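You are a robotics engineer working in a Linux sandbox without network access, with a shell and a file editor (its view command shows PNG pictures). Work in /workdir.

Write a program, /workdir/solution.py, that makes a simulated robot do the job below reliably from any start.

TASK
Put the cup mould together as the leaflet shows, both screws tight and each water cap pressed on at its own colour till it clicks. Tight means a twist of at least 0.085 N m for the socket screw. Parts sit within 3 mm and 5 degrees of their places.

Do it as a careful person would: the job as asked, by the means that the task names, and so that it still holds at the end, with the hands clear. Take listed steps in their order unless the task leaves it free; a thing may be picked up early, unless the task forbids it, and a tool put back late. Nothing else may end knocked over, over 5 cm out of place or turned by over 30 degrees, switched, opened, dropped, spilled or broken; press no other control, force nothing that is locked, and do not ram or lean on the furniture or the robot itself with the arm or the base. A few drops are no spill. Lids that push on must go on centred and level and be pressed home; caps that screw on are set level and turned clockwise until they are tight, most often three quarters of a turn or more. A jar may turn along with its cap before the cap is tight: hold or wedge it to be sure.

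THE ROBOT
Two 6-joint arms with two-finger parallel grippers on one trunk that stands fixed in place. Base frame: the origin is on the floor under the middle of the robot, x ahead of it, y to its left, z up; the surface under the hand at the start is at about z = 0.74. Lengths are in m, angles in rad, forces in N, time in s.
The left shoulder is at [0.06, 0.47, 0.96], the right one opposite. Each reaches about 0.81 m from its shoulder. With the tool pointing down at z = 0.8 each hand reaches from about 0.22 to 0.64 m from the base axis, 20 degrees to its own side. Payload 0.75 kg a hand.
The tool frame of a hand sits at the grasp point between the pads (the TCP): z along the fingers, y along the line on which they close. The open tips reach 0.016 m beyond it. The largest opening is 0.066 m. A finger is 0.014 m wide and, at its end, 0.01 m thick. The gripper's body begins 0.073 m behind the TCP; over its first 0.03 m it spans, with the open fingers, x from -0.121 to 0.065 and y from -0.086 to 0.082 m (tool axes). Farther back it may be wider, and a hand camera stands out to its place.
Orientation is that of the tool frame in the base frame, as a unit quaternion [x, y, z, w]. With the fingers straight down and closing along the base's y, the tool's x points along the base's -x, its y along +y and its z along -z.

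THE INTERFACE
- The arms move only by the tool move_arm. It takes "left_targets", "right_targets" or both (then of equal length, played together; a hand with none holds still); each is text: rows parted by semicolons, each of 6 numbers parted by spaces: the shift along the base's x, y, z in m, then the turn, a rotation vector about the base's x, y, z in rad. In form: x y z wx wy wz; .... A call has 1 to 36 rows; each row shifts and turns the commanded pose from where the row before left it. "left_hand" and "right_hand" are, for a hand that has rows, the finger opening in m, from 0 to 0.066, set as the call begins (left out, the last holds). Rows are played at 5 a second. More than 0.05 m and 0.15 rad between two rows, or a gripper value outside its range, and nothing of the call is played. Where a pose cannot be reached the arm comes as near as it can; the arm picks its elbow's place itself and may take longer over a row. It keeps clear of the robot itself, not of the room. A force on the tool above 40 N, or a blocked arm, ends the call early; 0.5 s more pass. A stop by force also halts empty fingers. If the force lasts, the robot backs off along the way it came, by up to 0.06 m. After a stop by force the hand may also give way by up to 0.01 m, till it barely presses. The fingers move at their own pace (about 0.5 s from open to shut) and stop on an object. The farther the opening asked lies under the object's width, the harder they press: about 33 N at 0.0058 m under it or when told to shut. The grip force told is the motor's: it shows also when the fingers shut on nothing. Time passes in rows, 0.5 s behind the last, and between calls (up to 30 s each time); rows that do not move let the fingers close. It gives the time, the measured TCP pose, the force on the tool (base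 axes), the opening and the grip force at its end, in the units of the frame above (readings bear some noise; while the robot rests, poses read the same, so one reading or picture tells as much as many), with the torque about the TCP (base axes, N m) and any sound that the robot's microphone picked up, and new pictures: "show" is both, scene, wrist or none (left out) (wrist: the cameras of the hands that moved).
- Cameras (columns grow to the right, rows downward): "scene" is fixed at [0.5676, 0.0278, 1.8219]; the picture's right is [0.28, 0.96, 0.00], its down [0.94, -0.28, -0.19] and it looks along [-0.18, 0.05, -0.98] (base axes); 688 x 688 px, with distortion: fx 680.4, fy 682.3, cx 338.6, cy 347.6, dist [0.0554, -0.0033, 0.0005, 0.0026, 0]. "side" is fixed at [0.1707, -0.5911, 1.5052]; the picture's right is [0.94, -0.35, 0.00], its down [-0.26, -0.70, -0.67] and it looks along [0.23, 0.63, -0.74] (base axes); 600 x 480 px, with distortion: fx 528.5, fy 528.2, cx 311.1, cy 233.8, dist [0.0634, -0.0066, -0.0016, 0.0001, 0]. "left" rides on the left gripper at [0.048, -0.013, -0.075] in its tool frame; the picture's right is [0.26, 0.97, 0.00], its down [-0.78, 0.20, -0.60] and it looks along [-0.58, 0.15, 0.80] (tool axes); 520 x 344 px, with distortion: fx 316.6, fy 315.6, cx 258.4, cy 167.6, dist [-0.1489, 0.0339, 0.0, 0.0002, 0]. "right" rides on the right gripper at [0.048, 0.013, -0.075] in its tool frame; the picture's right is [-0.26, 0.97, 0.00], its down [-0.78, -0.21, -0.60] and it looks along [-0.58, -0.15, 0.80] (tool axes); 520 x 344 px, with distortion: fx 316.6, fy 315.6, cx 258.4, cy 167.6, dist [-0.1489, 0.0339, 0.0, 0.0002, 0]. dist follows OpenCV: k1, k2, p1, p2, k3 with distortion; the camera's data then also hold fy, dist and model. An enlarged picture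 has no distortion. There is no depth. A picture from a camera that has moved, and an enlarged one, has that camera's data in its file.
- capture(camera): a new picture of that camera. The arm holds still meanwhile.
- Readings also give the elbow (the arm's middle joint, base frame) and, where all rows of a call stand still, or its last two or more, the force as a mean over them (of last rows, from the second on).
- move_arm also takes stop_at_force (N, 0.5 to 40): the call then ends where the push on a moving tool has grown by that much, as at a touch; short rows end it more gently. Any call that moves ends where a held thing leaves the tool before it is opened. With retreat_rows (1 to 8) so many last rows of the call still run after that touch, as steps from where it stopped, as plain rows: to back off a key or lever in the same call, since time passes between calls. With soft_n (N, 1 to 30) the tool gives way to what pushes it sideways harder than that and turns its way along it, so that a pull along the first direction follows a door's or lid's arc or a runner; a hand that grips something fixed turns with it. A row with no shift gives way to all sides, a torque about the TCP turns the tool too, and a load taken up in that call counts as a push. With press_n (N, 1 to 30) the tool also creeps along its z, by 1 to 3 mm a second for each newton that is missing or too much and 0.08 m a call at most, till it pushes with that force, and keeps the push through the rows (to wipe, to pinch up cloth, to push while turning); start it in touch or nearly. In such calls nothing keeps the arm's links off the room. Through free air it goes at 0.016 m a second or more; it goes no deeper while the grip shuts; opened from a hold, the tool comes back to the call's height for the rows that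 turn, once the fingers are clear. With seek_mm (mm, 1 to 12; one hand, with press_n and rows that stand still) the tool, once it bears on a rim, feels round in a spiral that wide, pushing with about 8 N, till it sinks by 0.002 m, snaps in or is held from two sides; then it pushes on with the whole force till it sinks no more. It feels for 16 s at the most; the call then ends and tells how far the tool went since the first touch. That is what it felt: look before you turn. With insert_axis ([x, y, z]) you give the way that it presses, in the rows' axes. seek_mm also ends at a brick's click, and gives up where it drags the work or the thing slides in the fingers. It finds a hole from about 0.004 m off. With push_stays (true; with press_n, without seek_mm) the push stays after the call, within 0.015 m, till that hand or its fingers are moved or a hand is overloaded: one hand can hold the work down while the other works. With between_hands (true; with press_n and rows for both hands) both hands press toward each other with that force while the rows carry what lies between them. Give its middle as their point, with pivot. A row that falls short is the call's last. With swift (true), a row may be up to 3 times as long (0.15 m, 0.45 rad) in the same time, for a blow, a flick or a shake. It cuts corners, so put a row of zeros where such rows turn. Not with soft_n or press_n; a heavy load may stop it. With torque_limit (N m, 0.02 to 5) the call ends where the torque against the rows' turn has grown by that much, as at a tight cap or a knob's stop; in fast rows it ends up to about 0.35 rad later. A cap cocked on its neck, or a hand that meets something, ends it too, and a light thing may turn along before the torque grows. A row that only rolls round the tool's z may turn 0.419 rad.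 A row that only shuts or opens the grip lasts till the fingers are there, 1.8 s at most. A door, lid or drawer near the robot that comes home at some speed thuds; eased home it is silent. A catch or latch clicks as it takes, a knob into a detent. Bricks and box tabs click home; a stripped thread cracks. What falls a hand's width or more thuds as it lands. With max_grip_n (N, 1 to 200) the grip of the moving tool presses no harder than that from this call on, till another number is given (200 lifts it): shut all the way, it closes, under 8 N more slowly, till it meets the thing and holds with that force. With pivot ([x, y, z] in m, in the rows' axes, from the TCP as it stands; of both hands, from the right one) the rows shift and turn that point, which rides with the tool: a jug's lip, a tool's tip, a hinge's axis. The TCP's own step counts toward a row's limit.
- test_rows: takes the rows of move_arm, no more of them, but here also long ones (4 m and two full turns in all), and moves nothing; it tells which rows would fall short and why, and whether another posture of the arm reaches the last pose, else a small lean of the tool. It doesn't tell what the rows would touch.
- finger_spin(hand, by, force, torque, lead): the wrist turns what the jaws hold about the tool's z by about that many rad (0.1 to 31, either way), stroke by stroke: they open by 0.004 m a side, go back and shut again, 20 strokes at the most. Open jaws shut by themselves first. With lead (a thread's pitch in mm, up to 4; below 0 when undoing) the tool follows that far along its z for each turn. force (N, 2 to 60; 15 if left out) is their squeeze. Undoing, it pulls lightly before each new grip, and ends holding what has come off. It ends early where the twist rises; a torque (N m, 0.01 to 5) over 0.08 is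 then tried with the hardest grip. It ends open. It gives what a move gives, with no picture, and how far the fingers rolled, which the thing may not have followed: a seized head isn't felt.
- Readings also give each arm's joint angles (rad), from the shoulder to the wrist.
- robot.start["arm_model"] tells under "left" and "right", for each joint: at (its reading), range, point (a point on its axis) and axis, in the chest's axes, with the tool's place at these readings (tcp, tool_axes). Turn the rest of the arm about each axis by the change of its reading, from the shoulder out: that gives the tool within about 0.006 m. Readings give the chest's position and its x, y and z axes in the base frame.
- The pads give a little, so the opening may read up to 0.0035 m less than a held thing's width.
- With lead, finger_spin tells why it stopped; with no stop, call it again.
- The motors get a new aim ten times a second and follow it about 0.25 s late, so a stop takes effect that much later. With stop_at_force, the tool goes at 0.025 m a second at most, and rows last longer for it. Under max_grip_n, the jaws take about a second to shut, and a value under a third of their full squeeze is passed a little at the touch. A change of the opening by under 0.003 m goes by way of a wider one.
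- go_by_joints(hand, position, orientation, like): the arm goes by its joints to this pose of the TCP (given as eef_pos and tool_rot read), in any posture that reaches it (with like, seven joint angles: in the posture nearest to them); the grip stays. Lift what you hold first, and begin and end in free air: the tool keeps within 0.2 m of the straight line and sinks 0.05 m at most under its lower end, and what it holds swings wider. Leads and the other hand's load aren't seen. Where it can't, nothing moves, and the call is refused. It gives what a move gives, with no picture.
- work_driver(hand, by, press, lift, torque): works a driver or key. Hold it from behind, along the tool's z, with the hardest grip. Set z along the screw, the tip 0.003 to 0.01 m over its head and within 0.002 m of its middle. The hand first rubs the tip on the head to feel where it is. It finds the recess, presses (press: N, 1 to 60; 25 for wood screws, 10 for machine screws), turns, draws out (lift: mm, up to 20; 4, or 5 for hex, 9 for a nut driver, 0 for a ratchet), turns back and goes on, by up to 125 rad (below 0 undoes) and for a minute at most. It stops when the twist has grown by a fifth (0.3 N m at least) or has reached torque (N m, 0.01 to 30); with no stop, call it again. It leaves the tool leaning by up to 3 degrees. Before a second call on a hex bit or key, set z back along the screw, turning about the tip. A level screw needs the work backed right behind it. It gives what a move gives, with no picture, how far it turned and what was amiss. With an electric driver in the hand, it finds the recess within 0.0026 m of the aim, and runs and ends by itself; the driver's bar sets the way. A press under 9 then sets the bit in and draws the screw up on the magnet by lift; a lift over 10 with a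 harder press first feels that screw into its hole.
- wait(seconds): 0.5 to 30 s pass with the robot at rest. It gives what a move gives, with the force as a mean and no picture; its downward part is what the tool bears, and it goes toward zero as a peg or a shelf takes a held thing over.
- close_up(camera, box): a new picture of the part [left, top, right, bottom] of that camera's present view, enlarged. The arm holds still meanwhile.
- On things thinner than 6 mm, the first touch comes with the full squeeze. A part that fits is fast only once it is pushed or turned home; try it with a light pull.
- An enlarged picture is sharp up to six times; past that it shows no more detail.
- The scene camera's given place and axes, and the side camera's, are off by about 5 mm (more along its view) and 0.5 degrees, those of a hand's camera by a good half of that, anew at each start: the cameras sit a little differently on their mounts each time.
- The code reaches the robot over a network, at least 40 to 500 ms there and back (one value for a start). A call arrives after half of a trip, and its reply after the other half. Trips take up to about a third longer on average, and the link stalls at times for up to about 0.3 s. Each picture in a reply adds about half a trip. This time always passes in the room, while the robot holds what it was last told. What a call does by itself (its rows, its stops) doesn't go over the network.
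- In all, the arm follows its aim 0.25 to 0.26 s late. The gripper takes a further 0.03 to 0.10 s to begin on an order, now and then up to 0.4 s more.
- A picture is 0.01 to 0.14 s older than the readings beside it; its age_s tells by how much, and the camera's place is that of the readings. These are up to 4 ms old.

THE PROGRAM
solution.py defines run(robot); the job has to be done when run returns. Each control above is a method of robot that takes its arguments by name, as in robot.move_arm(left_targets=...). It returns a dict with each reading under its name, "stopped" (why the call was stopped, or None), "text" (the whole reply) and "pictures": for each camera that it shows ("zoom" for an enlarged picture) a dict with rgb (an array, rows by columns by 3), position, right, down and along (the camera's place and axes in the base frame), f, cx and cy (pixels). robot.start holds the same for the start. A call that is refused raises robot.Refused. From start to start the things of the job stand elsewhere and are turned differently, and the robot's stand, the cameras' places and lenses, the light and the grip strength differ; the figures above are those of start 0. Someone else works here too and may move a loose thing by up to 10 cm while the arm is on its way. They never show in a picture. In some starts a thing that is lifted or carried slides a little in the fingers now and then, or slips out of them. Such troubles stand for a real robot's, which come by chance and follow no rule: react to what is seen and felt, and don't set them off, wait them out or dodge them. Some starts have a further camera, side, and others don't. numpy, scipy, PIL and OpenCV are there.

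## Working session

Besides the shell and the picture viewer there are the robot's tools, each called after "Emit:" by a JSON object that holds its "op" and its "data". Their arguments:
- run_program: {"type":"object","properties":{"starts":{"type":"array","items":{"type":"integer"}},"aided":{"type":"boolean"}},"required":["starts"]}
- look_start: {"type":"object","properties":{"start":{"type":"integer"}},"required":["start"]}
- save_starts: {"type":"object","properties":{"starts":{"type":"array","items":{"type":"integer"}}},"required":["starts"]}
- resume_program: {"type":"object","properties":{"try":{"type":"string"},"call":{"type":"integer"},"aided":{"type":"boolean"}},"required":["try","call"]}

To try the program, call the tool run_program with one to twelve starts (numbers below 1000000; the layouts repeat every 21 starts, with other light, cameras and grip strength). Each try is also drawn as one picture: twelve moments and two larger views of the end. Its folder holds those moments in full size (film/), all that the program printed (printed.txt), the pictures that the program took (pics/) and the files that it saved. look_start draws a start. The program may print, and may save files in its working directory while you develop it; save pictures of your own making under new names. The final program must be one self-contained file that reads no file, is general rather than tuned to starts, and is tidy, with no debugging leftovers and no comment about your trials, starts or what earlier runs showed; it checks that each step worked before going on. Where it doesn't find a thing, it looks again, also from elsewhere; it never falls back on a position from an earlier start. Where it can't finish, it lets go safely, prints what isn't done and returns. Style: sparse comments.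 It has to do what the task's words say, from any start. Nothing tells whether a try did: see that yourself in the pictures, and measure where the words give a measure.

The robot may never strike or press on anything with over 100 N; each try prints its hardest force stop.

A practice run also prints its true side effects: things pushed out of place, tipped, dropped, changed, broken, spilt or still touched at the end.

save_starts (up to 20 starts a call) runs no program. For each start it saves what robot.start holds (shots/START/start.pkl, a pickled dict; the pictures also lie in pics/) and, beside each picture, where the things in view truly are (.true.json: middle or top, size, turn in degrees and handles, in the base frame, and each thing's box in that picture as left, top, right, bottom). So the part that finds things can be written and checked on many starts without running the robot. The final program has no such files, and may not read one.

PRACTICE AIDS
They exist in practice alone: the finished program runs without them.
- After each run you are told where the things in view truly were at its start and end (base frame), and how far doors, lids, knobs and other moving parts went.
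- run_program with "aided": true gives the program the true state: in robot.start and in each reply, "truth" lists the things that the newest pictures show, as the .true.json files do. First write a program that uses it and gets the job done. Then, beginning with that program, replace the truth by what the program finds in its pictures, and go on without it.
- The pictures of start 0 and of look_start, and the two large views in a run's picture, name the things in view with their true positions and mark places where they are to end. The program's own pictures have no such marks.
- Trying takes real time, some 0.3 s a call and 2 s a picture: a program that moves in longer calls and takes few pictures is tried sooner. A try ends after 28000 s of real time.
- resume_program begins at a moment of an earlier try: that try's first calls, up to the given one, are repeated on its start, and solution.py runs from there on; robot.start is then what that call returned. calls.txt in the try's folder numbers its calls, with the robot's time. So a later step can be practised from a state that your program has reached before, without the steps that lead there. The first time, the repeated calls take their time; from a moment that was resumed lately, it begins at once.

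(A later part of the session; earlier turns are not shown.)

```bash
cd /workdir; cat src/scout.py
```

```text
PARKING = (0.92, 1.5, -1.4)
ROBOT_STAND = [slab(400, 1600, 700, 845, at=(-5, 0))]
STAR = np.vstack([np.eye(3), -np.eye(3)])
ROUGH = np.array([0.001, 0.001, 0.001, 1e-4, 1e-4, 1e-4])


def cloud(arm, poses):
    """Points on the forearm, the hand and its load, in all these poses."""
    P = [hand_points(arm.side, OPEN, 20)]
    if arm.load:
        P += [apply(arm.grip, s.skin[::4]) for s in arm.load.solids]
    forearms = [np.linspace(*chain(arm.side, q)[1][2:4], 13) for q in ik(arm.side, np.array(poses))]
    return np.vstack([*apply_each(np.array(poses), np.vstack(P)), *(np.vstack(forearms)[:, None] + 0.04 * STAR)])


def well_apart(vantages, count):
    """The poses of those vantages that, between them, fix a point best."""
    sights = [(T, (np.eye(3) - np.outer(ray, ray) / (ray @ ray)) / (ray @ ray)) for T, ray in vantages]
    groups = combinations(sights[::1 + len(sights) // (24 if count > 2 else 200)], min(count, len(sights)))
    return [T for T, _ in min(groups, key=lambda g: np.trace(np.linalg.inv(sum(s for _, s in g) + 0.1 * np.eye(3))))]


class Scout:
    """Moves both arms about the table, and looks with them."""

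    def __init__(self, robot):
        self.robot = robot
        self.world = World(robot)
        self.arms = [Arm(robot, side) for side in ("left", "right")]
        self.out, self.wanted = list(self.arms), None

    def other(self, arm):
        return self.arms[1 - self.arms.index(arm)]

    def clearance(self, arm, poses):
        P, other = cloud(arm, poses), self.other(arm)
        beside = cKDTree(cloud(other, [other.tool()])).query(P)[0].min() - 0.015
        return min(gap(P, self.world.bodies(arm.load)).min(), beside)

    def route(self, arm, T):
        """A way up to travelling height and across to T that is within reach and clear of things."""
        up = arm.way_up(arm.tool())
        roll = arm.joints(up[-1])[5]
        up += [up[-1] @ pose(rz(-np.sign(roll) * turn)) for turn in np.arange(0.12, abs(roll) - 2.5, 0.12)]
        a, b = arm.polar(up[-1]), arm.polar(T)
        choices = [[]] + [[np.r_[c[0], r, c[2:]] for c in (a, b)] for r in (0.5, 0.43, 0.36)]
        choices += [[np.r_[(a[0] + b[0]) / 2, 0.3, a[2], (a[3] + b[3]) / 2, 0]]]
        choices += [[np.r_[c[0], r, c[2] + rise, c[3], 0] for c in (a, b)] for r, rise in ((0.4, 0), (0.27, 0.03), (0.4, 0.07))]
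        choices += [[c + (0, 0, rise, 0, 0) for c in (a, b)] for rise in (0.05, 0.1)]
        least = min(0.012, self.clearance(arm, [up[-1], T]) - 0.002)
        for via in choices:
            across = np.array(arm.sweep(a, *via, b))
            if arm.reaches(across[:-1]).all() and self.clearance(arm, across) > least:
                return up[1:] + list(across[:-1]) + [T]
            log("   barred", a.round(2), b.round(2), arm.reaches(across[:-1]).mean().round(2), arm.joints(across)[:, 4].min().round(2), round(self.clearance(arm, across), 3), round(least, 3))  #D
        raise Trouble(f"no way for the {arm.side} arm")

    def travel(self, arm, way, opening=None):
        """Goes to the upper end of the way, and down it."""
        other = self.other(arm)
        if other in self.out and not other.load:
            self.park(other)
        self.out = [arm] + [other] * (other in self.out)
        arm.go(self.route(arm, way[-1]) + way[-2::-1], opening)

    def park(self, arm, bearing=PARKING[0]):
        arm.go(self.route(arm, arm.folded(bearing)))
        self.out = [a for a in self.out if a is not arm] + [arm] * (bearing < 0)

    def clear_view(self):
        """Parks each arm where it hides least of the table from the scene camera."""
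        eye = np.array(self.robot.start["pictures"]["scene"]["position"])
        for arm in sorted(self.arms, key=lambda a: a not in self.out):
            bearing = min(PARKING, key=lambda b: arm.shadow(arm.folded(b), eye) + 0.02 * PARKING.index(b))
            if arm in self.out or bearing != PARKING[0]:
                self.park(arm, bearing)

    def lookout(self, arm, point, turn, lean, distance=None):
        """A pose at travelling height from which the hand's camera looks at the point, or as near as it gets."""
        bearing = np.arctan2(*(point - SHOULDER[arm.side])[1::-1])
        R = tool_rot(bearing + turn, lean)
        eye, along = R @ arm.mount[:3, 3], R @ rot((0, 0.1, 0)) @ arm.mount[:3, 2]
        distance = distance or np.hypot(*along[:2]) * (point[2] - TRAVEL - eye[2]) / along[2]
        return arm.ascent(pose(R, [*(point - eye)[:2] - distance * along[:2] / np.hypot(*along[:2]), TRAVEL]), 0)[0]

    def calibrate(self, arm):
        world, views = self.world, []
        centre = world.one("base").middle
        own = min((t.middle for t in world.things if t.loose), key=lambda p: abs(p[1] - 0.8 * SHOULDER[arm.side][1]))
        for point, turn, lean in ((own, 0, 0), (centre, 0, 0.05), (centre, 0.7, 0.15), (centre, -0.7, 0.15), (centre, 0, 0.4)):
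            T = self.lookout(arm, point, turn, lean)
            if arm.reaches(T):
                self.travel(arm, [T], OPEN)
                views.append(arm.view())
        arm.calibrate_mount(views)
        bodies = world.bodies(world.one("leaflet"))
        shares = [arm.locate(view, bodies, doubt=0.0003) for view in views[1:] + views[:1]]
        if sum(share > 0.55 for share in shares) < 2:
            raise Trouble(f"the {arm.side} hand's camera does not find the mould")
        for view in views:
            view.T = arm.tool(view.q) @ arm.mount
            world.look_with_hand(view, arm.own_fingers(view.q))

    def look_round(self, place, turn=0.0):
        """Looks at what stands round this place on the table with a hand's camera."""
        point, options = np.r_[place[:2], TABLE], []
        for arm, lean in product(self.arms, (0.3, 0.5, 0.7, 0.9)):
            T = self.lookout(arm, point, turn, lean)
            if arm.reaches(T) and self.clearance(arm, [T]) > 0.02:
                x, y, z = apply(inv(T @ arm.mount), point)
                options.append((np.hypot(x / z, y / z + 0.1) + 0.2 * lean + 0.2 * (arm not in self.out), arm, T))
        if options:
            _, arm, T = min(options, key=first)
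            self.travel(arm, [T], OPEN)
            view = arm.view()
            arm.locate(view, self.world.bodies(self.world.one("leaflet")), doubt=0.001)
            self.world.look_with_hand(view, arm.own_fingers())

    def look_from_above(self):
        self.clear_view()
        return self.world.look_again("scene")

    def search(self, places=()):
        """Looks for the missing parts: at the likely places, then from the scene camera, then all over the table."""
        def look(how, *where):
            known, changes = world.things[:], ()
            with suppress(Trouble):
                changes = how(*where) if world.missing() else ()
                for thing in [t for t in world.things if t not in known and t.kind in world.upset and t.round]:
                    self.examine(thing, True)
            return changes

        world = self.world
        for place in places:
            look(self.look_round, place)
        for place, kind in product([*look(self.look_from_above), *places[:1]] if world.upset else (), sorted(world.upset)):
            if kind in world.missing() and kind not in PLATES:
                foot = np.r_[place[:2], TABLE]
                level = heights(foot, [t.body for t in world.things if t.kind == "base" or t.kind in PLATES])
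                world.things.append(Thing(kind, pose(p=foot + level * UP)))
                self.examine(world.things[-1], False)
        for turn, place in product((0.8, -0.8), places):
            look(self.look_round, place, turn)
        for k, y in enumerate(np.arange(-0.45, 0.5, 0.18)):
            for x in (0.33, 0.5, 0.65)[::(-1) ** k]:
                look(self.look_round, (x, y))

    def examine(self, thing, seen):
        """Makes sure, in enlarged pictures from several sides, of a part that may have fallen over."""
        world, point, looks = self.world, thing.middle, []
        found = [(arm, list(self.vantages(arm, point, [self.other(arm).folded(PARKING[0])], thing))) for arm in self.arms]
        arm, vantages = max(found, key=lambda f: len(f[1]) + 5 * (f[0] in self.out))
        for post in well_apart(vantages, 3):
            self.travel(arm, [post], OPEN)
            view = arm.view()
            arm.locate(view, world.bodies(thing, world.one("leaflet")), doubt=0.001)
            near = arm.enlarge(view, point, 0.16)
            near.white = table_colour(view, [arm.own_fingers(), *world.bodies()])
            looks.append((near, arm.own_fingers()))
            keep("examine", CALLS[3], thing.kind, thing.T.copy(), arm.own_fingers()[1], arm.width, near.white, near)  #D
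        score, T = world.best_posture(thing, looks) if looks else (seen, thing.T)
        log("NOTE examined", thing.kind, seen, round(score, 2), Thing(thing.kind, T).middle, T[:3, 2].round(2))  #D
        tell_truth(thing.kind)  #D
        world.things.remove(thing)
        if score > 0.34 and not world.taken(thing.kind, T):
            world.things.append(Thing(thing.kind, T))
            world.things[-1].examined = True
        elif seen:
            world.not_there.append(thing)

    def look_at(self, arm, thing, reach=9):
        """Sets a standing part's place right from the hand's picture; a mere glimpse of it tells no distance."""
        world, view = self.world, arm.view()
        others = world.bodies(thing, world.one("leaflet"))
        arm.locate(view, [*others, thing.body], doubt=0.001)
        others += [arm.own_fingers(), self.other(arm).own_fingers()]
        T = slide(view, thing.solids, thing.T, others, reach, 0.004 if self.other(arm).load is thing else 1e-6)
        shown = true_face(view, thing.kind, T, others) if thing.kind in PLATES and thing.kind in world.upset else T
        score, sight, _ = match(view, thing.solids, shown, others)
        log("   seen", thing.kind, round(score, 2), round(sight, 2), ((T - thing.T)[:3, 3] * 1e3).round(1))  #D
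        if score < 0.36:
            world.not_there.append(Thing(thing.kind, thing.T))
            raise Trouble(f"the {thing.kind} is not where it was")
        ray, shift = (T - view.T)[:2, 3], (T - thing.T)[:2, 3]
        if sight < 0.4 and np.linalg.norm(shift) < 0.004:
            T[:2, 3] -= ray * (ray @ shift) / (ray @ ray)
        thing.T = shown
        if shown is not T:
            self.wanted = None
            raise Trouble(f"the {thing.kind} lies the other way up")

    def sight(self, arm, but=None):
        """Takes a picture at the mould, and from it the places of the hand, its load and the top plate."""
        view, things = arm.view(), self.world.things
        if arm.load:
            arm.check_grip(view)
        fixed = [t for t in things if t is not but and (t.placed or t.kind in ("base", "rack", "holder"))]
        hiding = [t.body for t in things if t.kind != "leaflet" and t not in fixed]
        arm.locate(view, [t.body for t in fixed], [*hiding, self.other(arm).own_fingers()])
        top = self.world.top()
        if top.loose and top is not but:
            others = [*self.world.bodies(top), arm.own_fingers()]
            D, seen, _ = align(view, [top.body], others, top.T[:3, 3], [4e-4, 4e-4, 1e-6, 1e-6, 1e-6, 0.002], (3, 2, 2))
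            if seen > 0.6:
                top.T = D @ top.T
            log("   top", round(seen, 2), ((top.T - self.world.one("base").T)[:2, 3] * 1e3).round(2))  #D
        return view

    def vantages(self, arm, point, poses, but=None):
        """The poses, clear of the other hand in these poses, from which the point shows; each with its line of sight."""
        other = self.other(arm)
        taken, bodies = cKDTree(cloud(other, poses)), self.world.bodies(other.load, but)
        screens = [*bodies, other.own_fingers(), (ROBOT_STAND, np.eye(4))]
        for turn, lean, distance in product(np.linspace(-1.2, 1.2, 9), (0.2, 0.45, 0.7, 0.9), (0.15, 0.22, 0.28, 0.34, 0.42)):
            T = self.lookout(arm, point, turn, lean, distance)
            eye, (x, y, z) = (T @ arm.mount)[:3, 3], apply(inv(T @ arm.mount), point)
            if abs(x) < 0.25 * z and -0.4 * z < y < 0.15 * z and strain(arm, T) < 5:
                P, marks = cloud(arm, [T]), point + np.outer((0.002, 0.015), UP)
                if taken.query(P)[0].min() > 0.04 and gap(P, bodies).min() > 0.02:
                    if not hidden(marks, eye, [*screens, (fingers(OPEN, 3.0), T)]).any():
                        yield T, point - eye

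    def posts(self, arm, point, poses):
        """Two vantages from which the other hand sees where something is."""
        found = list(self.vantages(self.other(arm), point, [*poses, *arm.way_up(arm.tool(), *arm.retreat)]))
        log("   posts", len(found), [((T @ self.other(arm).mount)[:3, 3] - point).round(2) for T in well_apart(found, 2)])  #D
        return well_apart(found, 2)

    def watch(self, arm, target, point, posts):
        """Measures, with the other hand's camera, how the load stands to the target at the point; False if unseen."""
        helper, thing, world, looks = self.other(arm), arm.load, self.world, []
        arm.feel_load()
        thing.T = arm.held()
        for post in posts:
            if np.linalg.norm((helper.tool() - post)[:3, 3]) > 0.01:
                self.travel(helper, [post], OPEN)
            view, hands = helper.view(), [arm.own_fingers(), helper.own_fingers()]
            helper.locate(view, world.bodies(thing, world.one("leaflet")), [thing.body, *hands], 0.0005)
            near = helper.enlarge(view, (point + thing.T[:3, 3]) / 2 + 0.01 * UP, 0.065)
            D, seen, _ = pinpoint(near, [target.body], [*world.bodies(target), *hands], point, np.diag(ROUGH) ** 2)
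            log("   target", round(seen, 2), (small_motion(D, point)[:3] * 1e3).round(2))  #D
            if seen > 0.3:
                view.T, near.T = inv(D) @ view.T, inv(D) @ near.T
            looks += [(picture, [*world.bodies(thing), *hands]) for picture in (view, near)[thing.kind != "key":]]
            keep("watch", CALLS[3], target.kind, target.T.copy(), thing.kind, thing.T.copy(), None, arm.own_fingers()[1], arm.width, view, near)  #D
        thing.T, score = track(looks, *thing.body) if looks else (thing.T, 1.0)
        arm.grip = inv(arm.tool()) @ thing.T
        posts.reverse()
        return score > 0.3
```

```bash
cd /workdir; sed -n 636,668p runs/033_start96/log.txt | cut -c1-260; grep -n "^ *60[0-3]" runs/033_start96/calls.txt | cut -c1-400; sed -n 1,140p src/world.py
```

```text
[582 p170 1248s 1985r 213c]    target 0.93 [-0.03  0.28 -0.1 ]
[582 p170 1248s 1987r 215c]    load 0.58 0.67 [ -0.28   0.1   -0.01  31.14 -10.05  -0.19]
[582 p170 1248s 1987r 215c]    load 0.58 0.7 [ 0.04  0.23 -0.25  4.85  2.71 -0.04]
[582 p170 1248s 1987r 215c]    pecked [-0.27  2.31  0.17  0.93 -0.36  0.36]
[591 p170 1263s 1998r 215c]    ready [ 0.9  -0.61  4.61 -0.04 -0.9   0.2 ] [-0.    0.11]
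[592 p170 1265s 1999r 215c]    dipped [-1.72  0.35 -2.89  0.45 -0.01  0.03] [-1.9, -2.1, 2.2]
[593 p171 1265s 2000r 215c]    locate 443 0.92 [ 0.3 -1.3  1.1 -0.9 -0.8 -0. ] 2.5
[594 p172 1265s 2002r 216c]    target 0.92 [-0.07  1.44 -0.36]
[594 p172 1265s 2002r 216c]    barred [-1.28  0.4   0.93  1.02  0.71] [-0.38  0.51  0.92 -1.68  0.7 ] 1.0 0.42 -0.013 0.012
[594 p172 1265s 2002r 216c]    barred [-1.28  0.4   0.93  1.02  0.71] [-0.38  0.51  0.92 -1.68  0.7 ] 1.0 0.56 -0.014 0.012
[594 p172 1265s 2003r 216c]    barred [-1.28  0.4   0.93  1.02  0.71] [-0.38  0.51  0.92 -1.68  0.7 ] 1.0 0.4 -0.014 0.012
[597 p173 1275s 2010r 216c]    locate 665 0.84 [-1.1 -0.5 -0.3  2.2  2.1  2. ] 3.2
[598 p174 1275s 2010r 216c]    target 0.85 [ 0.67 -0.33  0.18]
[598 p174 1275s 2012r 218c]    load 0.54 0.85 [ 0.85  0.    1.39  9.75  8.12 -0.06]
[598 p174 1275s 2012r 218c]    load 0.54 0.75 [-1.1   0.31 -1.58  1.94 -8.98 -0.19]
[598 p174 1275s 2012r 218c]    pecked [-1.05  0.69 -4.57  0.48 -0.68  0.02]
[598 p174 1275s 2012r 218c] NOTE pecks screw runner 3
[599 p174 1279s 2014r 218c]    down [-0.35 -0.    0.87  0.06 -0.01  0.09] [-2.1, -4.0, 3.8]
[601 p174 1288s 2027r 218c]       TEXT stopped in row 2 (right hand): the held thing left the tool; the commanded pose is now the measured one
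[601 p174 1288s 2027r 218c] TROUBLE the right arm was stopped: stopped in row 2 (right hand): the held thing left the tool; the commanded pose is now the measured one
[605 p175 1297s 2031r 218c]    locate 462 0.86 [ 0.2 -1.6 -0.3  1.2 -7.1  2.4] 3.6
[605 p175 1297s 2031r 218c]    looking for ['screw']
[605 p175 1297s 2035r 222c]    spots 38
[605 p175 1297s 2035r 222c]    found screw 0.45 [0.4502 0.0709 0.8269] [ 0.01 -0.99  0.11]
[605 p175 1297s 2035r 222c]    missing []
[607 p176 1309s 2042r 225c]    locate 650 0.88 [-0.  -3.5  0.7  1.9 -1.6  7.2] 3.7
[610 p178 1317s 2047r 226c]    locate 463 0.76 [-1.6 -0.5 -0.8  5.8 -2.6  0.3] 3.6
[613 p180 1320s 2050r 226c]    locate 409 0.77 [-3.4 -0.4 -0.3  6.7 -3.5 -3.5] 3.6
[614 p181 1320s 2065r 240c]    postures [(0.36, -0.1, 0.6, -0.8), (0.35, -0.1, 0.6, -0.8), (0.34, -0.1, 0.6, -0.8), (0.33, -0.2, 0.7, -0.7), (0.32, -0.1, 0.6, -0.8)]
[614 p181 1320s 2065r 240c] NOTE examined screw True 0.36 [0.4372 0.0382 0.8342] [-0.08  0.63 -0.78]
[614 p181 1320s 2119r 293c] screw left -84.0 [(np.float64(1.6), np.float64(-3.01), 0.02, 0.055, 0.025, 0.0), (np.float64(1.2), np.float64(3.14), 0.02, 0.055, 0.025, 0.0)] [0.4381 0.0307 0.8436] [0.4273 0.2673 0.7429] False
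[617 p182 1366s 2133r 294c]    locate 602 0.82 [-1.8 -1.   0.7  1.8 -1.5  9. ] 3.7
[617 p182 1366s 2133r 294c]    seen screw 0.22 0.88 [ 1.4 -1.5  0. ]
600:600 1286.9 s move_arm
601:601 1288.1 s move_arm
602:602 1289.1 s move_arm
603:603 1292.9 s move_arm


PLATES = ("stripper", "cavity", "runner")
COUNT = {"stripper": 1, "cavity": 1, "runner": 1, "pillar": 2, "collar": 1, "ring": 2, "insert": 2, "core": 2,
         "red cap": 1, "blue cap": 1, "bush": 1, "screw": 2}
SYMMETRIC = ("ring", "collar", "pillar")
HALF_TURN = pose(rz(np.pi))
RACK_BEHIND, HOLDER_BESIDE = pose(p=(0, 0.137, 0)), pose(p=(0.24, 0.135, 0))
LIKELY = 0.42
IN_HOLDER = pose(p=KEY_FOOT * MM * UP)


class Thing:
    def __init__(self, kind, T):
        self.kind, self.T, self.solids = kind, T, SHAPES[kind]
        self.loose, self.round = kind in COUNT, isinstance(self.solids[0], Turned)
        self.placed, self.examined, self.turned, self.twist, self.heading = False, False, 0.0, 0.0, None

    @property
    def body(self):
        return self.solids, self.T

    @property
    def fallen(self):
        return self.T[2, 2] < 0.9

    @property
    def overturned(self):
        return self.kind in PLATES and self.fallen

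    @property
    def level(self):
        """The height of the face on which a round part rests."""
        r, z = self.solids[0].profile.T
        return self.T[2, 3] + (z * self.T[2, 2] - r * np.hypot(*self.T[:2, 2])).min()

    @property
    def middle(self):
        return apply(self.T, (self.solids[0].lo + self.solids[0].hi) / 2)


def gap(P, bodies, far=0.05):
    """How far each of the points lies from the nearest body, up to far."""
    out = np.full(P.shape[:-1], far)
    for solids, T in bodies:
        local = apply(inv(T), P)
        for s in solids:
            near = ((local > s.lo - far) & (local < s.hi + far)).all(-1)
            if near.any():
                out[near] = np.minimum(out[near], s.gap(local[near]))
    return out


def tilts(most, step):
    """Turns that lean an upright axis, by up to so many degrees, in all directions."""
    return [rz(yaw) @ ry(tilt) for tilt in np.radians(np.arange(step, most, step))
            for yaw in np.linspace(0, 2 * np.pi, round(360 / step * np.sin(tilt)), endpoint=False)]


def aslant(kind):
    """All leaning postures of a round part, each with its lowest point a little over the origin."""
    things = [Thing(kind, pose(R)) for R in tilts(85 if kind in SYMMETRIC else 170, 13)]
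    return [pose(p=[*-t.middle[:2], 0.014 - t.level]) @ t.T for t in things]


def leans(solids, T, bodies):
    """Whether a body in this pose touches another thing, without reaching far into any."""
    P = apply(T, solids[0].skin)
    gaps = gap(P, bodies)
    return -0.012 < gaps.min() < 0.002 and np.mean(gaps < -0.002) < 0.2 and P[:, 2].min() > TABLE - 0.002


def heights(P, bodies):
    """How high the bodies rise over these points of the table."""
    levels = np.arange(0.002, 0.1, 0.002)
    return (levels * (gap(P[..., None, :] + np.outer(levels - 0.001, UP), bodies, 0.002) < 0)).max(-1)


def bedded(solid, T, bodies):
    """The pose in which a plate comes to rest, from flat on the table at T, on what lies there."""
    x, y, _ = solid.hi - 0.003
    P = apply(T, grid((X, 1.01 * x, x / 20), (Y, 1.01 * y, y / 6)))
    rises = np.c_[np.ones(len(P)), (P - T[:3, 3])[:, :2]]
    lift, a, b = linprog((1, 0, 0), -rises, -heights(P, bodies), bounds=(None, None)).x
    return motion(np.array([0, 0, lift, np.arctan(b), -np.arctan(a), 0]), T[:3, 3]) @ T


def rolled(kind, quarters):
    """How a plate rests on the plane z = 0 after so many quarter turns about its length."""
    _, y, z = SHAPES[kind][0].hi
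    R = rot((quarters * np.pi / 2, 0, 0))
    return pose(R, (y if quarters % 2 else z / 2) * UP - z / 2 * R[:, 2])


def on_end(kind, sign):
    x, _, z = SHAPES[kind][0].hi
    return pose(ry(sign * np.pi / 2), (-sign * z / 2, 0, x))


def true_face(view, kind, T, others):
    """The plate's pose T or, if its screw holes show mirrored, the pose in which it is turned over."""
    scores = []
    for U in (T, T @ rolled(kind, 2)):
        E = outline(view, SHAPES[kind], U, others, 1.5)
        E = E[np.hypot(*(np.abs(E[:, :2]) - np.multiply(SCREW_HOLE, MM)).T) < 0.004]
        scores.append(shift_scores(view, E, U, grid((U[:3, 0], 0.0011, 0.0005), (U[:3, 1], 0.0011, 0.0005)), 2).max() if len(E) > 8 else np.nan)
    log("   faces", kind, np.round(scores, 2))  #D
    return T @ rolled(kind, 2) if scores[1] > scores[0] + 0.15 else T


def pose_of(view, bodies):
    """The share of the bodies' edges that shows, and the first body's pose, when they are fitted as one."""
    T = bodies[0][1]
    D, share, _ = align(view, bodies, [], T[:3, 3], [0.01] * 5 + [0.03], (10, 8, 6, 4, 3, 2, 2))
    return share, D @ T


def colour_fits(kind, warm, red):
    if kind == "red cap":
        return red > 0.2 and red > 0.72 * warm
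    if kind == "blue cap":
        return warm < -0.12
    if kind == "stripper":
        return warm < -0.04
    if kind in ("core", "collar"):
        return warm > 0.1 and red < 0.72 * warm
    return -0.08 < warm < (0.45 if kind == "ring" else 0.2)


class World:
    """What stands where. Its frame is the base frame, but for the scene camera's error along the table."""

    def __init__(self, robot):
        self.robot = robot
        self.things = []
        self.corrections = {}
        self.upset, self.not_there, self.lost, self.on_mould = set(), [], [], True
        self.red_side = self.old_edges = None

    def bodies(self, *but):
```

```bash
cd /workdir; sed -n 140,404p src/world.py
```

```text
    def bodies(self, *but):
        return [t.body for t in self.things if t not in but]

    def one(self, kind):
        return next(t for t in self.things if t.kind == kind)

    def top(self):
        """The plate that lies uppermost in the mould, or the base."""
        return max((t for t in self.things if t.kind == "base" or t.placed and t.kind in PLATES), key=lambda t: t.T[2, 3])

    def missing(self):
        return [k for k, n in COUNT.items() if sum(t.kind == k for t in self.things) < n]

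    def picture(self, camera, box=None, white=None):
        if box is None:
            view = View(self.robot.capture(camera=camera)["pictures"][camera])
        else:
            view = View(self.robot.close_up(camera=camera, box=[int(b) for b in box])["pictures"]["zoom"])
        view.T = self.corrections.get(camera, np.eye(4)) @ view.T
        view.white = table_colour(view) if white is None else white
        return view

    def enlarge(self, camera, whole, uv, size):
        size = min(int(size), whole.w)
        extent = np.array([size, size * whole.h // whole.w])
        corner = np.clip(uv - extent / 2, 0, (whole.w, whole.h) - extent).astype(int)
        return self.picture(camera, [*corner, *(corner + extent)], whole.white)

    def mould_view(self, camera, whole, base):
        points = np.vstack([apply(base @ pose(p=(0, y, z)), SHAPES["base"][1].skin) for y, z in ((0, 0.06), (0.09, 0))])
        uv = whole.project(points)
        size = (np.ptp(uv, axis=0) * (1, whole.w / whole.h)).max()
        return self.enlarge(camera, whole, (uv.min(0) + uv.max(0)) / 2, size + 16)

    def tiles(self, camera, whole):
        """Enlarged pictures that cover the table."""
        uv = plan_view(whole, 0.02, 0.02)[0][2:-2, 3:-3].reshape(-1, 2)
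        uv = uv[whole.within(uv)]
        size = int(whole.w * 0.00062 / pixel_size(whole, self.one("base").middle))
        extent = np.array([size, size * whole.h // whole.w])
        counts = np.maximum(np.ceil((np.ptp(uv, axis=0) - 30) / (extent - 30)), 1).astype(int)
        us, vs = (np.linspace(a, b, n) for a, b, n in zip(uv.min(0) + extent / 2, uv.max(0) - extent / 2, counts))
        return [self.enlarge(camera, whole, np.array([u, v]), size) for u in us for v in vs
                if (np.abs(uv - (u, v)) < extent / 2 - 15).all(1).sum() > 6]

    def find_fixtures(self, camera):
        whole = self.picture(camera)
        for guess in flat_search(whole, SHAPES["base"][0], 3):
            view = self.mould_view(camera, whole, guess)
            share, seen = max((pose_of(view, [(SHAPES["base"], guess @ turn)]) for turn in (np.eye(4), HALF_TURN)),
                              key=first)
            if share > 0.55:
                break
        else:
            raise Trouble("the mould's base is not in sight")
        both = pose_of(view, [(SHAPES["base"], seen), (SHAPES["rack"], seen @ RACK_BEHIND)])
        if both[0] > 0.85 * share:
            seen = both[1]
        eye = view.T[:3, 3]
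        place = eye + (seen[:3, 3] - eye) * (TABLE - eye[2]) / (seen[2, 3] - eye[2])
        base = pose(rz(np.arctan2(seen[1, 0], seen[0, 0])), place)
        self.corrections[camera] = base @ inv(seen)
        for v in (whole, view):
            v.T = self.corrections[camera] @ v.T
        warm = tint(view, view.project(apply(base, [[(s * (NIPPLE[0] + 10) * MM, NIPPLE[1] * MM, 0.012) for s in (1, -1)]])))[0]
        self.red_side = 1 if warm[0, 0] > warm[0, 1] else -1
        self.things = [Thing("base", base), Thing("leaflet", find_leaflet(whole, base))]
        tiles = self.tiles(camera, whole)
        self.old_edges = [cv2.dilate(view.edges(), np.ones((3, 3))) > 0.4 for view in tiles]
        self.find_fixture(tiles, "rack", [base @ RACK_BEHIND, *flat_search(whole, SHAPES["rack"][0], 2)])
        self.find_key(whole, tiles)
        return whole, tiles

    def find_fixture(self, views, kind, guesses):
        score, T = max((self.try_fit(views, kind, T @ turn) for T in guesses for turn in (np.eye(4), HALF_TURN)), key=first)
        self.things.append(Thing(kind, T))
        log(kind, round(score, 2), ((inv(self.one("base").T) @ T)[:2, 3] * 1e3).round(1), np.degrees(np.arctan2(T[1, 0], T[0, 0])).round())  #D

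    def find_key(self, whole, tiles):
        base, handle = self.one("base").T, find_handle(whole)
        self.things = [t for t in self.things if t.kind not in ("key", "holder")]
        under = pose(base[:3, :3], handle[:3, 3])
        self.find_fixture(tiles, "key", [base @ HOLDER_BESIDE @ IN_HOLDER, handle @ IN_HOLDER])
        self.find_fixture(tiles, "holder", [base @ HOLDER_BESIDE, under, under @ pose(rz(np.pi / 2))])

    def try_fit(self, views, kind, T, others=()):
        """A score for such a thing near T, and the pose in which it fits best."""
        thing, others = Thing(kind, T), [*self.bodies(), *others]
        view = clearest(views, thing.middle)
        thing.T = slide(view, thing.solids, T, others)
        if kind in PLATES and kind in self.upset:
            thing.T = true_face(view, kind, thing.T, others)
        return self.score(view, thing, others), thing.T

    def score(self, view, thing, others):
        score, sight, colour = match(view, thing.solids, thing.T, others)
        score *= min(1.0, 0.5 + sight)
        if not thing.loose or score < 0.15:
            return score
        if not colour_fits(thing.kind, *colour):
            return 0.0
        errors = sum(np.linalg.norm(t.middle - thing.middle) < 0.008 and t.T[:3, 2] @ thing.T[:3, 2] > 0.8 for t in self.not_there)
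        if not self.expected(thing.kind, thing.T):
            score *= 0.7 if thing.round and thing.level > TABLE + 0.008 else min(1.0, 0.25 + 0.85 * novelty(view, thing, others))
        return score - 0.12 * errors

    def expected(self, kind, T):
        """Whether T is a place in the rack, or the one in which such a part was last known."""
        places = [t.T[:3, 3] for t in self.lost if t.kind == kind] + list(self.rack_holes()) * (kind == "pillar")
        return T[2, 2] > 0.9 and any(np.linalg.norm(p - T[:3, 3]) < 0.003 for p in places)

    def taken(self, kind, T):
        return any(t.kind == kind and np.linalg.norm(t.middle - Thing(kind, T).middle) < 0.008 for t in self.things)

    def has_room(self, kind, T):
        P = np.vstack([Thing(kind, T).middle, apply(T, SHAPES[kind][0].skin)])
        return not self.taken(kind, T) and (self.expected(kind, T) or gap(P, self.bodies()).min() > -0.0025)

    def rack_holes(self):
        rack = self.one("rack")
        return apply(rack.T, [(x, y, 0.004) for x, y, d in rack.solids[0].holes if d > 0.012])

    def accept(self, views, guesses, others=()):
        """Takes in the best of the guesses, (kind, pose) pairs, for the things that are missing."""
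        fits = [(*self.try_fit(views, kind, T, others), kind) for kind, T in guesses]
        for score, T, kind in sorted(fits, key=lambda f: -f[0]):
            if score > LIKELY and kind in self.missing() and self.has_room(kind, T):
                thing = Thing(kind, T)
                if self.score(clearest(views, thing.middle), thing, [*self.bodies(), *others]) > LIKELY:
                    self.things.append(thing)
                    log("   found", kind, round(score, 2), T[:3, 3], T[:3, 2].round(2))  #D

    def strange_spots(self, views, others):
        """Places on the table near which a picture shows edges that no known thing explains."""
        spots = np.array([(x, y, TABLE) for x in np.arange(*AREA[:, 0], 0.04) for y in np.arange(*AREA[:, 1], 0.04)])
        strange, around = {}, grid((X, 0.04, 0.01), (Y, 0.04, 0.01))
        for view in views:
            edges = (view.edges() > 0.56) & (distances(view, [*self.bodies(), *others]) > 6)
            strange[view] = cv2.distanceTransform((~edges).astype(np.uint8), cv2.DIST_L2, 3)
        for spot in spots:
            view = clearest(views, spot + 0.01 * UP)
            uv, reach = view.project(spot + 0.01 * UP), 0.036 / pixel_size(view, spot)
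            if reach > 20 and view.within(uv, -reach / 2) and view.sample(uv[None, None], strange[view])[0, 0] < reach:
                if on_table(view, view.project(spot + around)[None]).mean() > 0.2:
                    yield spot

    def postures(self, kind):
        """How such a part may stand or, once it has been upset, lie on a level face."""
        rests = SHAPES[kind][0].rests() if kind in self.upset else []
        lying = [pose(rz(a)) @ T for T in rests if T[2, 2] > -0.9 for a in np.arange(24) * np.pi / 12]
        return [np.eye(4), *lying, *(T for T in rests if T[2, 2] < -0.9 and kind not in SYMMETRIC)]

    def guesses(self, views, kind, spots, others):
        postures, out = self.postures(kind), []
        found = [cell_search(clearest(views, p + 0.015 * UP), SHAPES[kind], pose(p=p) @ T, 0.02) for p in spots for T in postures]
        for score, T in sorted(found, key=lambda f: -f[0]):
            if score > 0.35 and len(out) < 12 + len(postures) and self.has_room(kind, T):
                if all(np.linalg.norm((T - U)[:3, 3]) > 0.004 + 0.006 * (T[2, 2] < 0.9) or T[:3, 2] @ U[:3, 2] < 0.8 for U in out):
                    out.append(T)
        scores = [self.score(clearest(views, T[:3, 3]), Thing(kind, T), [*self.bodies(), *others]) + 0.1 * (1 - k / len(out))
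                  for k, T in enumerate(out)]
        return [(kind, out[k]) for k in np.argsort(scores)[::-1][:6 if len(postures) == 1 else 10]]

    def plate_guesses(self, view, kind):
        """A plate lies flat or, once it has been upset, on other things or on its side."""
        plate = SHAPES[kind][0]
        flat, (x, y, z) = flat_search(view, plate, 4), plate.hi / MM
        if kind not in self.upset:
            return flat
        on_side = [T @ rolled(kind, 1) for T in flat_search(view, slab(2 * x, z, 0, 2 * y), 3)]
        return flat + [bedded(plate, T, self.bodies()) for T in flat] + on_side

    def decks(self):
        """Places on the mould where a part may have been left."""
        top, spots = self.top(), apply(self.one("base").T, grid((X, 0.12, 0.04), (Y, 0.04, 0.04)) + 0.012 * UP)
        return [*spots, *apply(top.T, grid((X, 0.08, 0.04), (Y, 0.01, 0.01)) + top.solids[0].hi[2] * UP)]

    def find_parts(self, whole, views, others=()):
        """Looks for the parts that are missing, on the table, in the rack and, if need be, on the mould."""
        likely = [(t.kind, t.T) for t in self.lost] + [("pillar", pose(p=p)) for p in self.rack_holes()]
        for group in (PLATES, [k for k in COUNT if k not in (*PLATES, "screw")], ["screw"]):
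            known = 0
            while known < len(self.things) and (kinds := [k for k in self.missing() if k in group]):
                known = len(self.things)
                if group is PLATES:
                    guesses = [(k, T) for k in kinds for T in self.plate_guesses(whole, k)]
                else:
                    spots = [*self.strange_spots(views, others), *(self.decks() if self.on_mould else ())]
                    guesses = [g for k in kinds for g in self.guesses(views, k, spots, others)]
                    log("   spots", len(spots))  #D
                self.accept(views, guesses + [g for g in likely if g[0] in kinds], others)

    def best_posture(self, thing, looks):
        """The score and the pose with which a part fits best in all these pictures, each with the fingers in it."""
        kind, solids, others = thing.kind, thing.solids, self.bodies(thing)
        for view, hand in looks:
            view.discount(view.project(scene_outline(view, [*others, hand], [], 2)[:, :3]), 10)

        def fit(T, half, step, slack, rise):
            shifts = grid((X, half, step), (Y, half, step), (UP, half * rise, step))
            scores = sum(shift_scores(view, outline(view, solids, T, (), 10, -1e4), T, shifts, slack) for view, _ in looks)
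            return scores.max(), pose(p=shifts[scores.argmax()]) @ T

        def refine(T, leaning):
            middle = Thing(kind, T).middle
            axes = T[:3, :2].T if leaning else [UP]
            spins = (motion(np.r_[0, 0, 0, spin], middle) for spin in grid(*[(axis, 0.121, 0.06) for axis in axes]))
            T = max((fit(spin @ T, 0.0031, 0.001, 4, leaning) for spin in spins), key=first)[1]
            for view, hand in looks * leaning:
                T = align(view, [(solids, T)], [*others, hand], middle, [0.001] * 3 + [0.03] * 3, (4, 3, 2))[0] @ T
            fits = [(view, Thing(kind, slide(view, solids, T, [*others, hand], 4)), [*others, hand]) for view, hand in looks]
            scores = sorted(self.score(*f) for f in fits)
            return np.mean(scores + scores[1:] * 2) * (not leaning or leans(solids, T, others)), T

        spot, found = pose(p=[*thing.middle[:2], thing.level]), [(0, thing.T)]
        holes = [p for p in self.rack_holes() if kind == "pillar" and np.hypot(*(p - thing.middle)[:2]) < 0.06]
        wedged = [pose(R, p + 0.022 * UP - 0.006 * R[:, 2]) for p in holes for R in tilts(45, 6)]
        for leaning, half, poses in ((0, 0.03, spot @ self.postures(kind)), (1, 0.0031, wedged), (1, 0.03, spot @ aslant(kind))):
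            if max(found, key=first)[0] < 0.42:
                rough = [fit(T, half, 0.003, 10, leaning * min(0.018 / half, 1)) for T in poses]
                found += [refine(T, leaning) for _, T in sorted(rough, key=first)[-12:]]
        log("   postures", [(round(float(s), 2), *T[:3, 2].round(1).tolist()) for s, T in sorted(found, key=first)[::-1][:5]])  #D
        return max(found, key=first)

    def revise(self, whole, views, others=()):
        """Forgets the loose parts that do not show where they should, and looks for those that are missing."""
        for thing in [t for t in self.things if t.loose and not t.placed]:
            view, rest = clearest(views, thing.middle), [*self.bodies(thing), *others]
            if view.within(view.project(thing.middle), 10) and pixel_size(view, thing.middle) < 0.0013:
                T = slide(view, thing.solids, thing.T, rest)
                score, sight, _ = match(view, thing.solids, T, rest)
                log("   still there", thing.kind, round(score, 2), round(sight, 2), ((T - thing.T)[:2, 3] * 1e3).round(1))  #D
                if sight > 0.75 and score < 0.25:
                    self.things.remove(thing)
                elif sight > 0.75 and score > 0.6 and np.linalg.norm((T - thing.T)[:3, 3]) > 0.003:
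                    thing.T = T
        if self.missing():
            log("   looking for", self.missing())  #D
            self.find_parts(whole, views, others)
            log("   missing", self.missing())  #D

    def changes(self, views):
        """The places where the scene camera shows most edges that it did not show at first, off the known parts."""
        amount, spots = 0, []
        for view, old in zip(views, self.old_edges):
            new = (view.edges() > 0.52) & ~old & (distances(view, [t.body for t in self.things if t.loose]) > 5)
            uv, x, y = plan_view(view, 0.015, 0.004)
            amount = np.maximum(amount, view.sample(uv, cv2.GaussianBlur(np.float32(new), (0, 0), 14)) * view.within(uv))
        while amount.max() > 0.03 and len(spots) < 3:
            j, i = np.unravel_index(amount.argmax(), amount.shape)
            spots.append(np.array([x[i], y[j], TABLE]))
            log("   change", spots[-1], amount.max().round(3))  #D
            cv2.circle(amount, (int(i), int(j)), 15, 0, -1)
        return spots

    def look_again(self, camera):
        """Revises what stands where; gives the places that have changed."""
        whole = self.picture(camera)
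        tiles = self.tiles(camera, whole)
        self.revise(whole, tiles)
        return self.changes(tiles)

    def look_with_hand(self, view, own_fingers):
        view.white = table_colour(view, [own_fingers, *self.bodies()])
        self.revise(view, [view], [own_fingers])
```

```bash
cd /workdir; for s in 84 163 102 91 96 97 99 89 85 86 93 104; do grep -h "placed " runs/033_start$s/log.txt; done | sed 's/^\[[^]]*\] *//' | awk '{k=$2; if($3=="cap"){k=$2"cap"; p=$4; sh=$5} else {p=$3; sh=$4}; key=k" "p; n[key]++; if(!(key in m)||sh<m[key])m[key]=sh; s[key]+=sh} END{for(k in n) print k, n[k], m[k], s[k]/n[k]}' | sort; grep -n -B22 "NOTE twist 0.21" runs/033_start89/log.txt | cut -c1-200
```

```text
bluecap False 4 0.75 0.78
bluecap True 11 0.58 0.705455
bush True 11 0.72 0.820909
cavity False 1 0.97 0.97
cavity True 11 0.93 0.968182
collar True 11 0.75 0.821818
core True 24 0.72 0.852083
insert True 24 0.58 0.7175
pillar False 1 0.92 0.92
pillar True 23 0.69 0.792609
redcap False 1 0.75 0.75
redcap True 11 0.56 0.668182
ring True 24 0.68 0.832917
runner True 12 0.44 0.8725
screw False 23 0.47 0.646087
stripper True 12 0.83 0.910833
832-[870 p210 2112s 2664r 200c]    load 0.65 0.84 [ 1.04 -0.01  0.23  1.85  4.81 -5.87]
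833-[870 p210 2112s 2664r 200c]    load 0.65 0.96 [ -0.43  -0.48  -1.19  10.86  -3.24 -67.73]
834-[870 p210 2112s 2664r 200c]    pecked [ 0.01 -0.42 -1.95  0.92 -0.2  -4.49]
835-[870 p210 2112s 2664r 200c] NOTE pecks key screw 4
836-[871 p210 2118s 2670r 200c]    turned -0.079 [-0.15 -0.13 -2.52  0.31 -0.02  0.01] [7.2, -6.7, 0.2] [0.01, -0.14, 0.06] 0.0146
837-[872 p210 2121s 2672r 200c]    turned -0.133 [-0.01 -0.24 -1.48 -0.16 -0.08  0.39] [5.7, -6.0, 0.4] [0.03, -0.17, 0.01] 0.0146
838-[873 p210 2123s 2675r 200c]    turned -0.172 [-0.57 -0.55 -1.79  0.06  0.01  0.48] [6.5, -6.3, 0.6] [0.02, -0.13, -0.03] 0.0146
839-[874 p210 2126s 2677r 200c]    turned -0.144 [-1.45  0.16 -2.32  0.36  0.1  -0.2 ] [6.0, -3.7, 0.2] [0.08, 0.06, -0.01] 0.0146
840-[875 p210 2129s 2680r 200c]    turned -0.148 [-1.01 -0.19 -2.29  0.1   0.15  0.44] [-3.1, 1.6, 2.6] [0.03, -0.06, -0.03] 0.0146
841-[876 p210 2131s 2683r 200c]    turned -0.086 [-0.61  0.48 -2.48  0.14 -0.04  0.35] [-4.8, 2.2, 2.0] [0.02, -0.16, 0.03] 0.0146
842-[877 p210 2134s 2685r 200c]    turned -0.026 [-0.52  0.05 -2.96  0.05  0.1   0.46] [-4.6, 2.0, 1.4] [0.0, -0.2, 0.09] 0.0146
843-[878 p210 2136s 2687r 200c]    turned 0.001 [-0.34  0.53 -1.68  0.19 -0.01  0.08] [-3.7, 1.7, 0.6] [-0.09, -0.35, 0.12] 0.0146
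844-[879 p210 2138s 2690r 200c]    turned -0.029 [-0.41  0.13 -2.64  0.13  0.03  0.23] [-4.2, 1.6, 2.2] [-0.02, -0.3, 0.09] 0.0146
845-[880 p210 2141s 2692r 200c]    turned -0.077 [-1.13  0.34 -2.77 -0.02  0.02 -0.11] [-4.6, 1.9, 2.0] [-0.05, -0.28, 0.04] 0.0146
846-[881 p210 2143s 2694r 200c]    turned -0.02 [-1.59  0.52 -4.5   0.29  0.13 -0.22] [-5.4, 2.4, 2.2] [0.05, -0.18, 0.1] 0.0146
847-[882 p210 2145s 2697r 200c]    turned -0.048 [-1.5  -0.07 -4.47  0.18  0.08  0.15] [-6.5, 2.8, 0.7] [0.09, -0.14, 0.07] 0.0146
848-[883 p210 2148s 2699r 200c]    turned -0.053 [-1.23  0.69 -4.12  0.23  0.29  0.32] [-3.5, 1.2, 0.7] [0.08, -0.13, 0.07] 0.0146
849-[884 p210 2150s 2701r 200c]    turned -0.034 [-1.99  0.68 -5.27  0.42  0.17 -0.3 ] [-5.3, 1.8, -0.1] [0.02, -0.27, 0.09] 0.0146
850-[885 p210 2152s 2704r 200c]    turned 0.096 [-2.29  0.34 -4.58  0.13  0.2   0.27] [-5.9, 1.4, 0.2] [0.0, -0.25, 0.22] 0.0146
851-[886 p210 2154s 2707r 200c]    turned 0.107 [-2.88 -0.7  -5.62 -0.08  0.48  0.42] [-6.4, 3.3, -0.1] [0.01, -0.24, 0.23] 0.0146
852-[887 p210 2157s 2709r 200c]    turned 0.149 [-2.93 -0.07 -4.87 -0.2   0.17  0.71] [-8.4, 3.1, 1.5] [0.2, -0.2, 0.27] 0.0146
853-[888 p210 2159s 2712r 200c]    turned 0.208 [-2.23 -0.91 -4.98 -0.17  0.28  0.45] [-8.7, 4.4, 0.1] [0.03, -0.28, 0.33] 0.0146
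854:[888 p210 2159s 2712r 200c] NOTE twist 0.21 76.0
```

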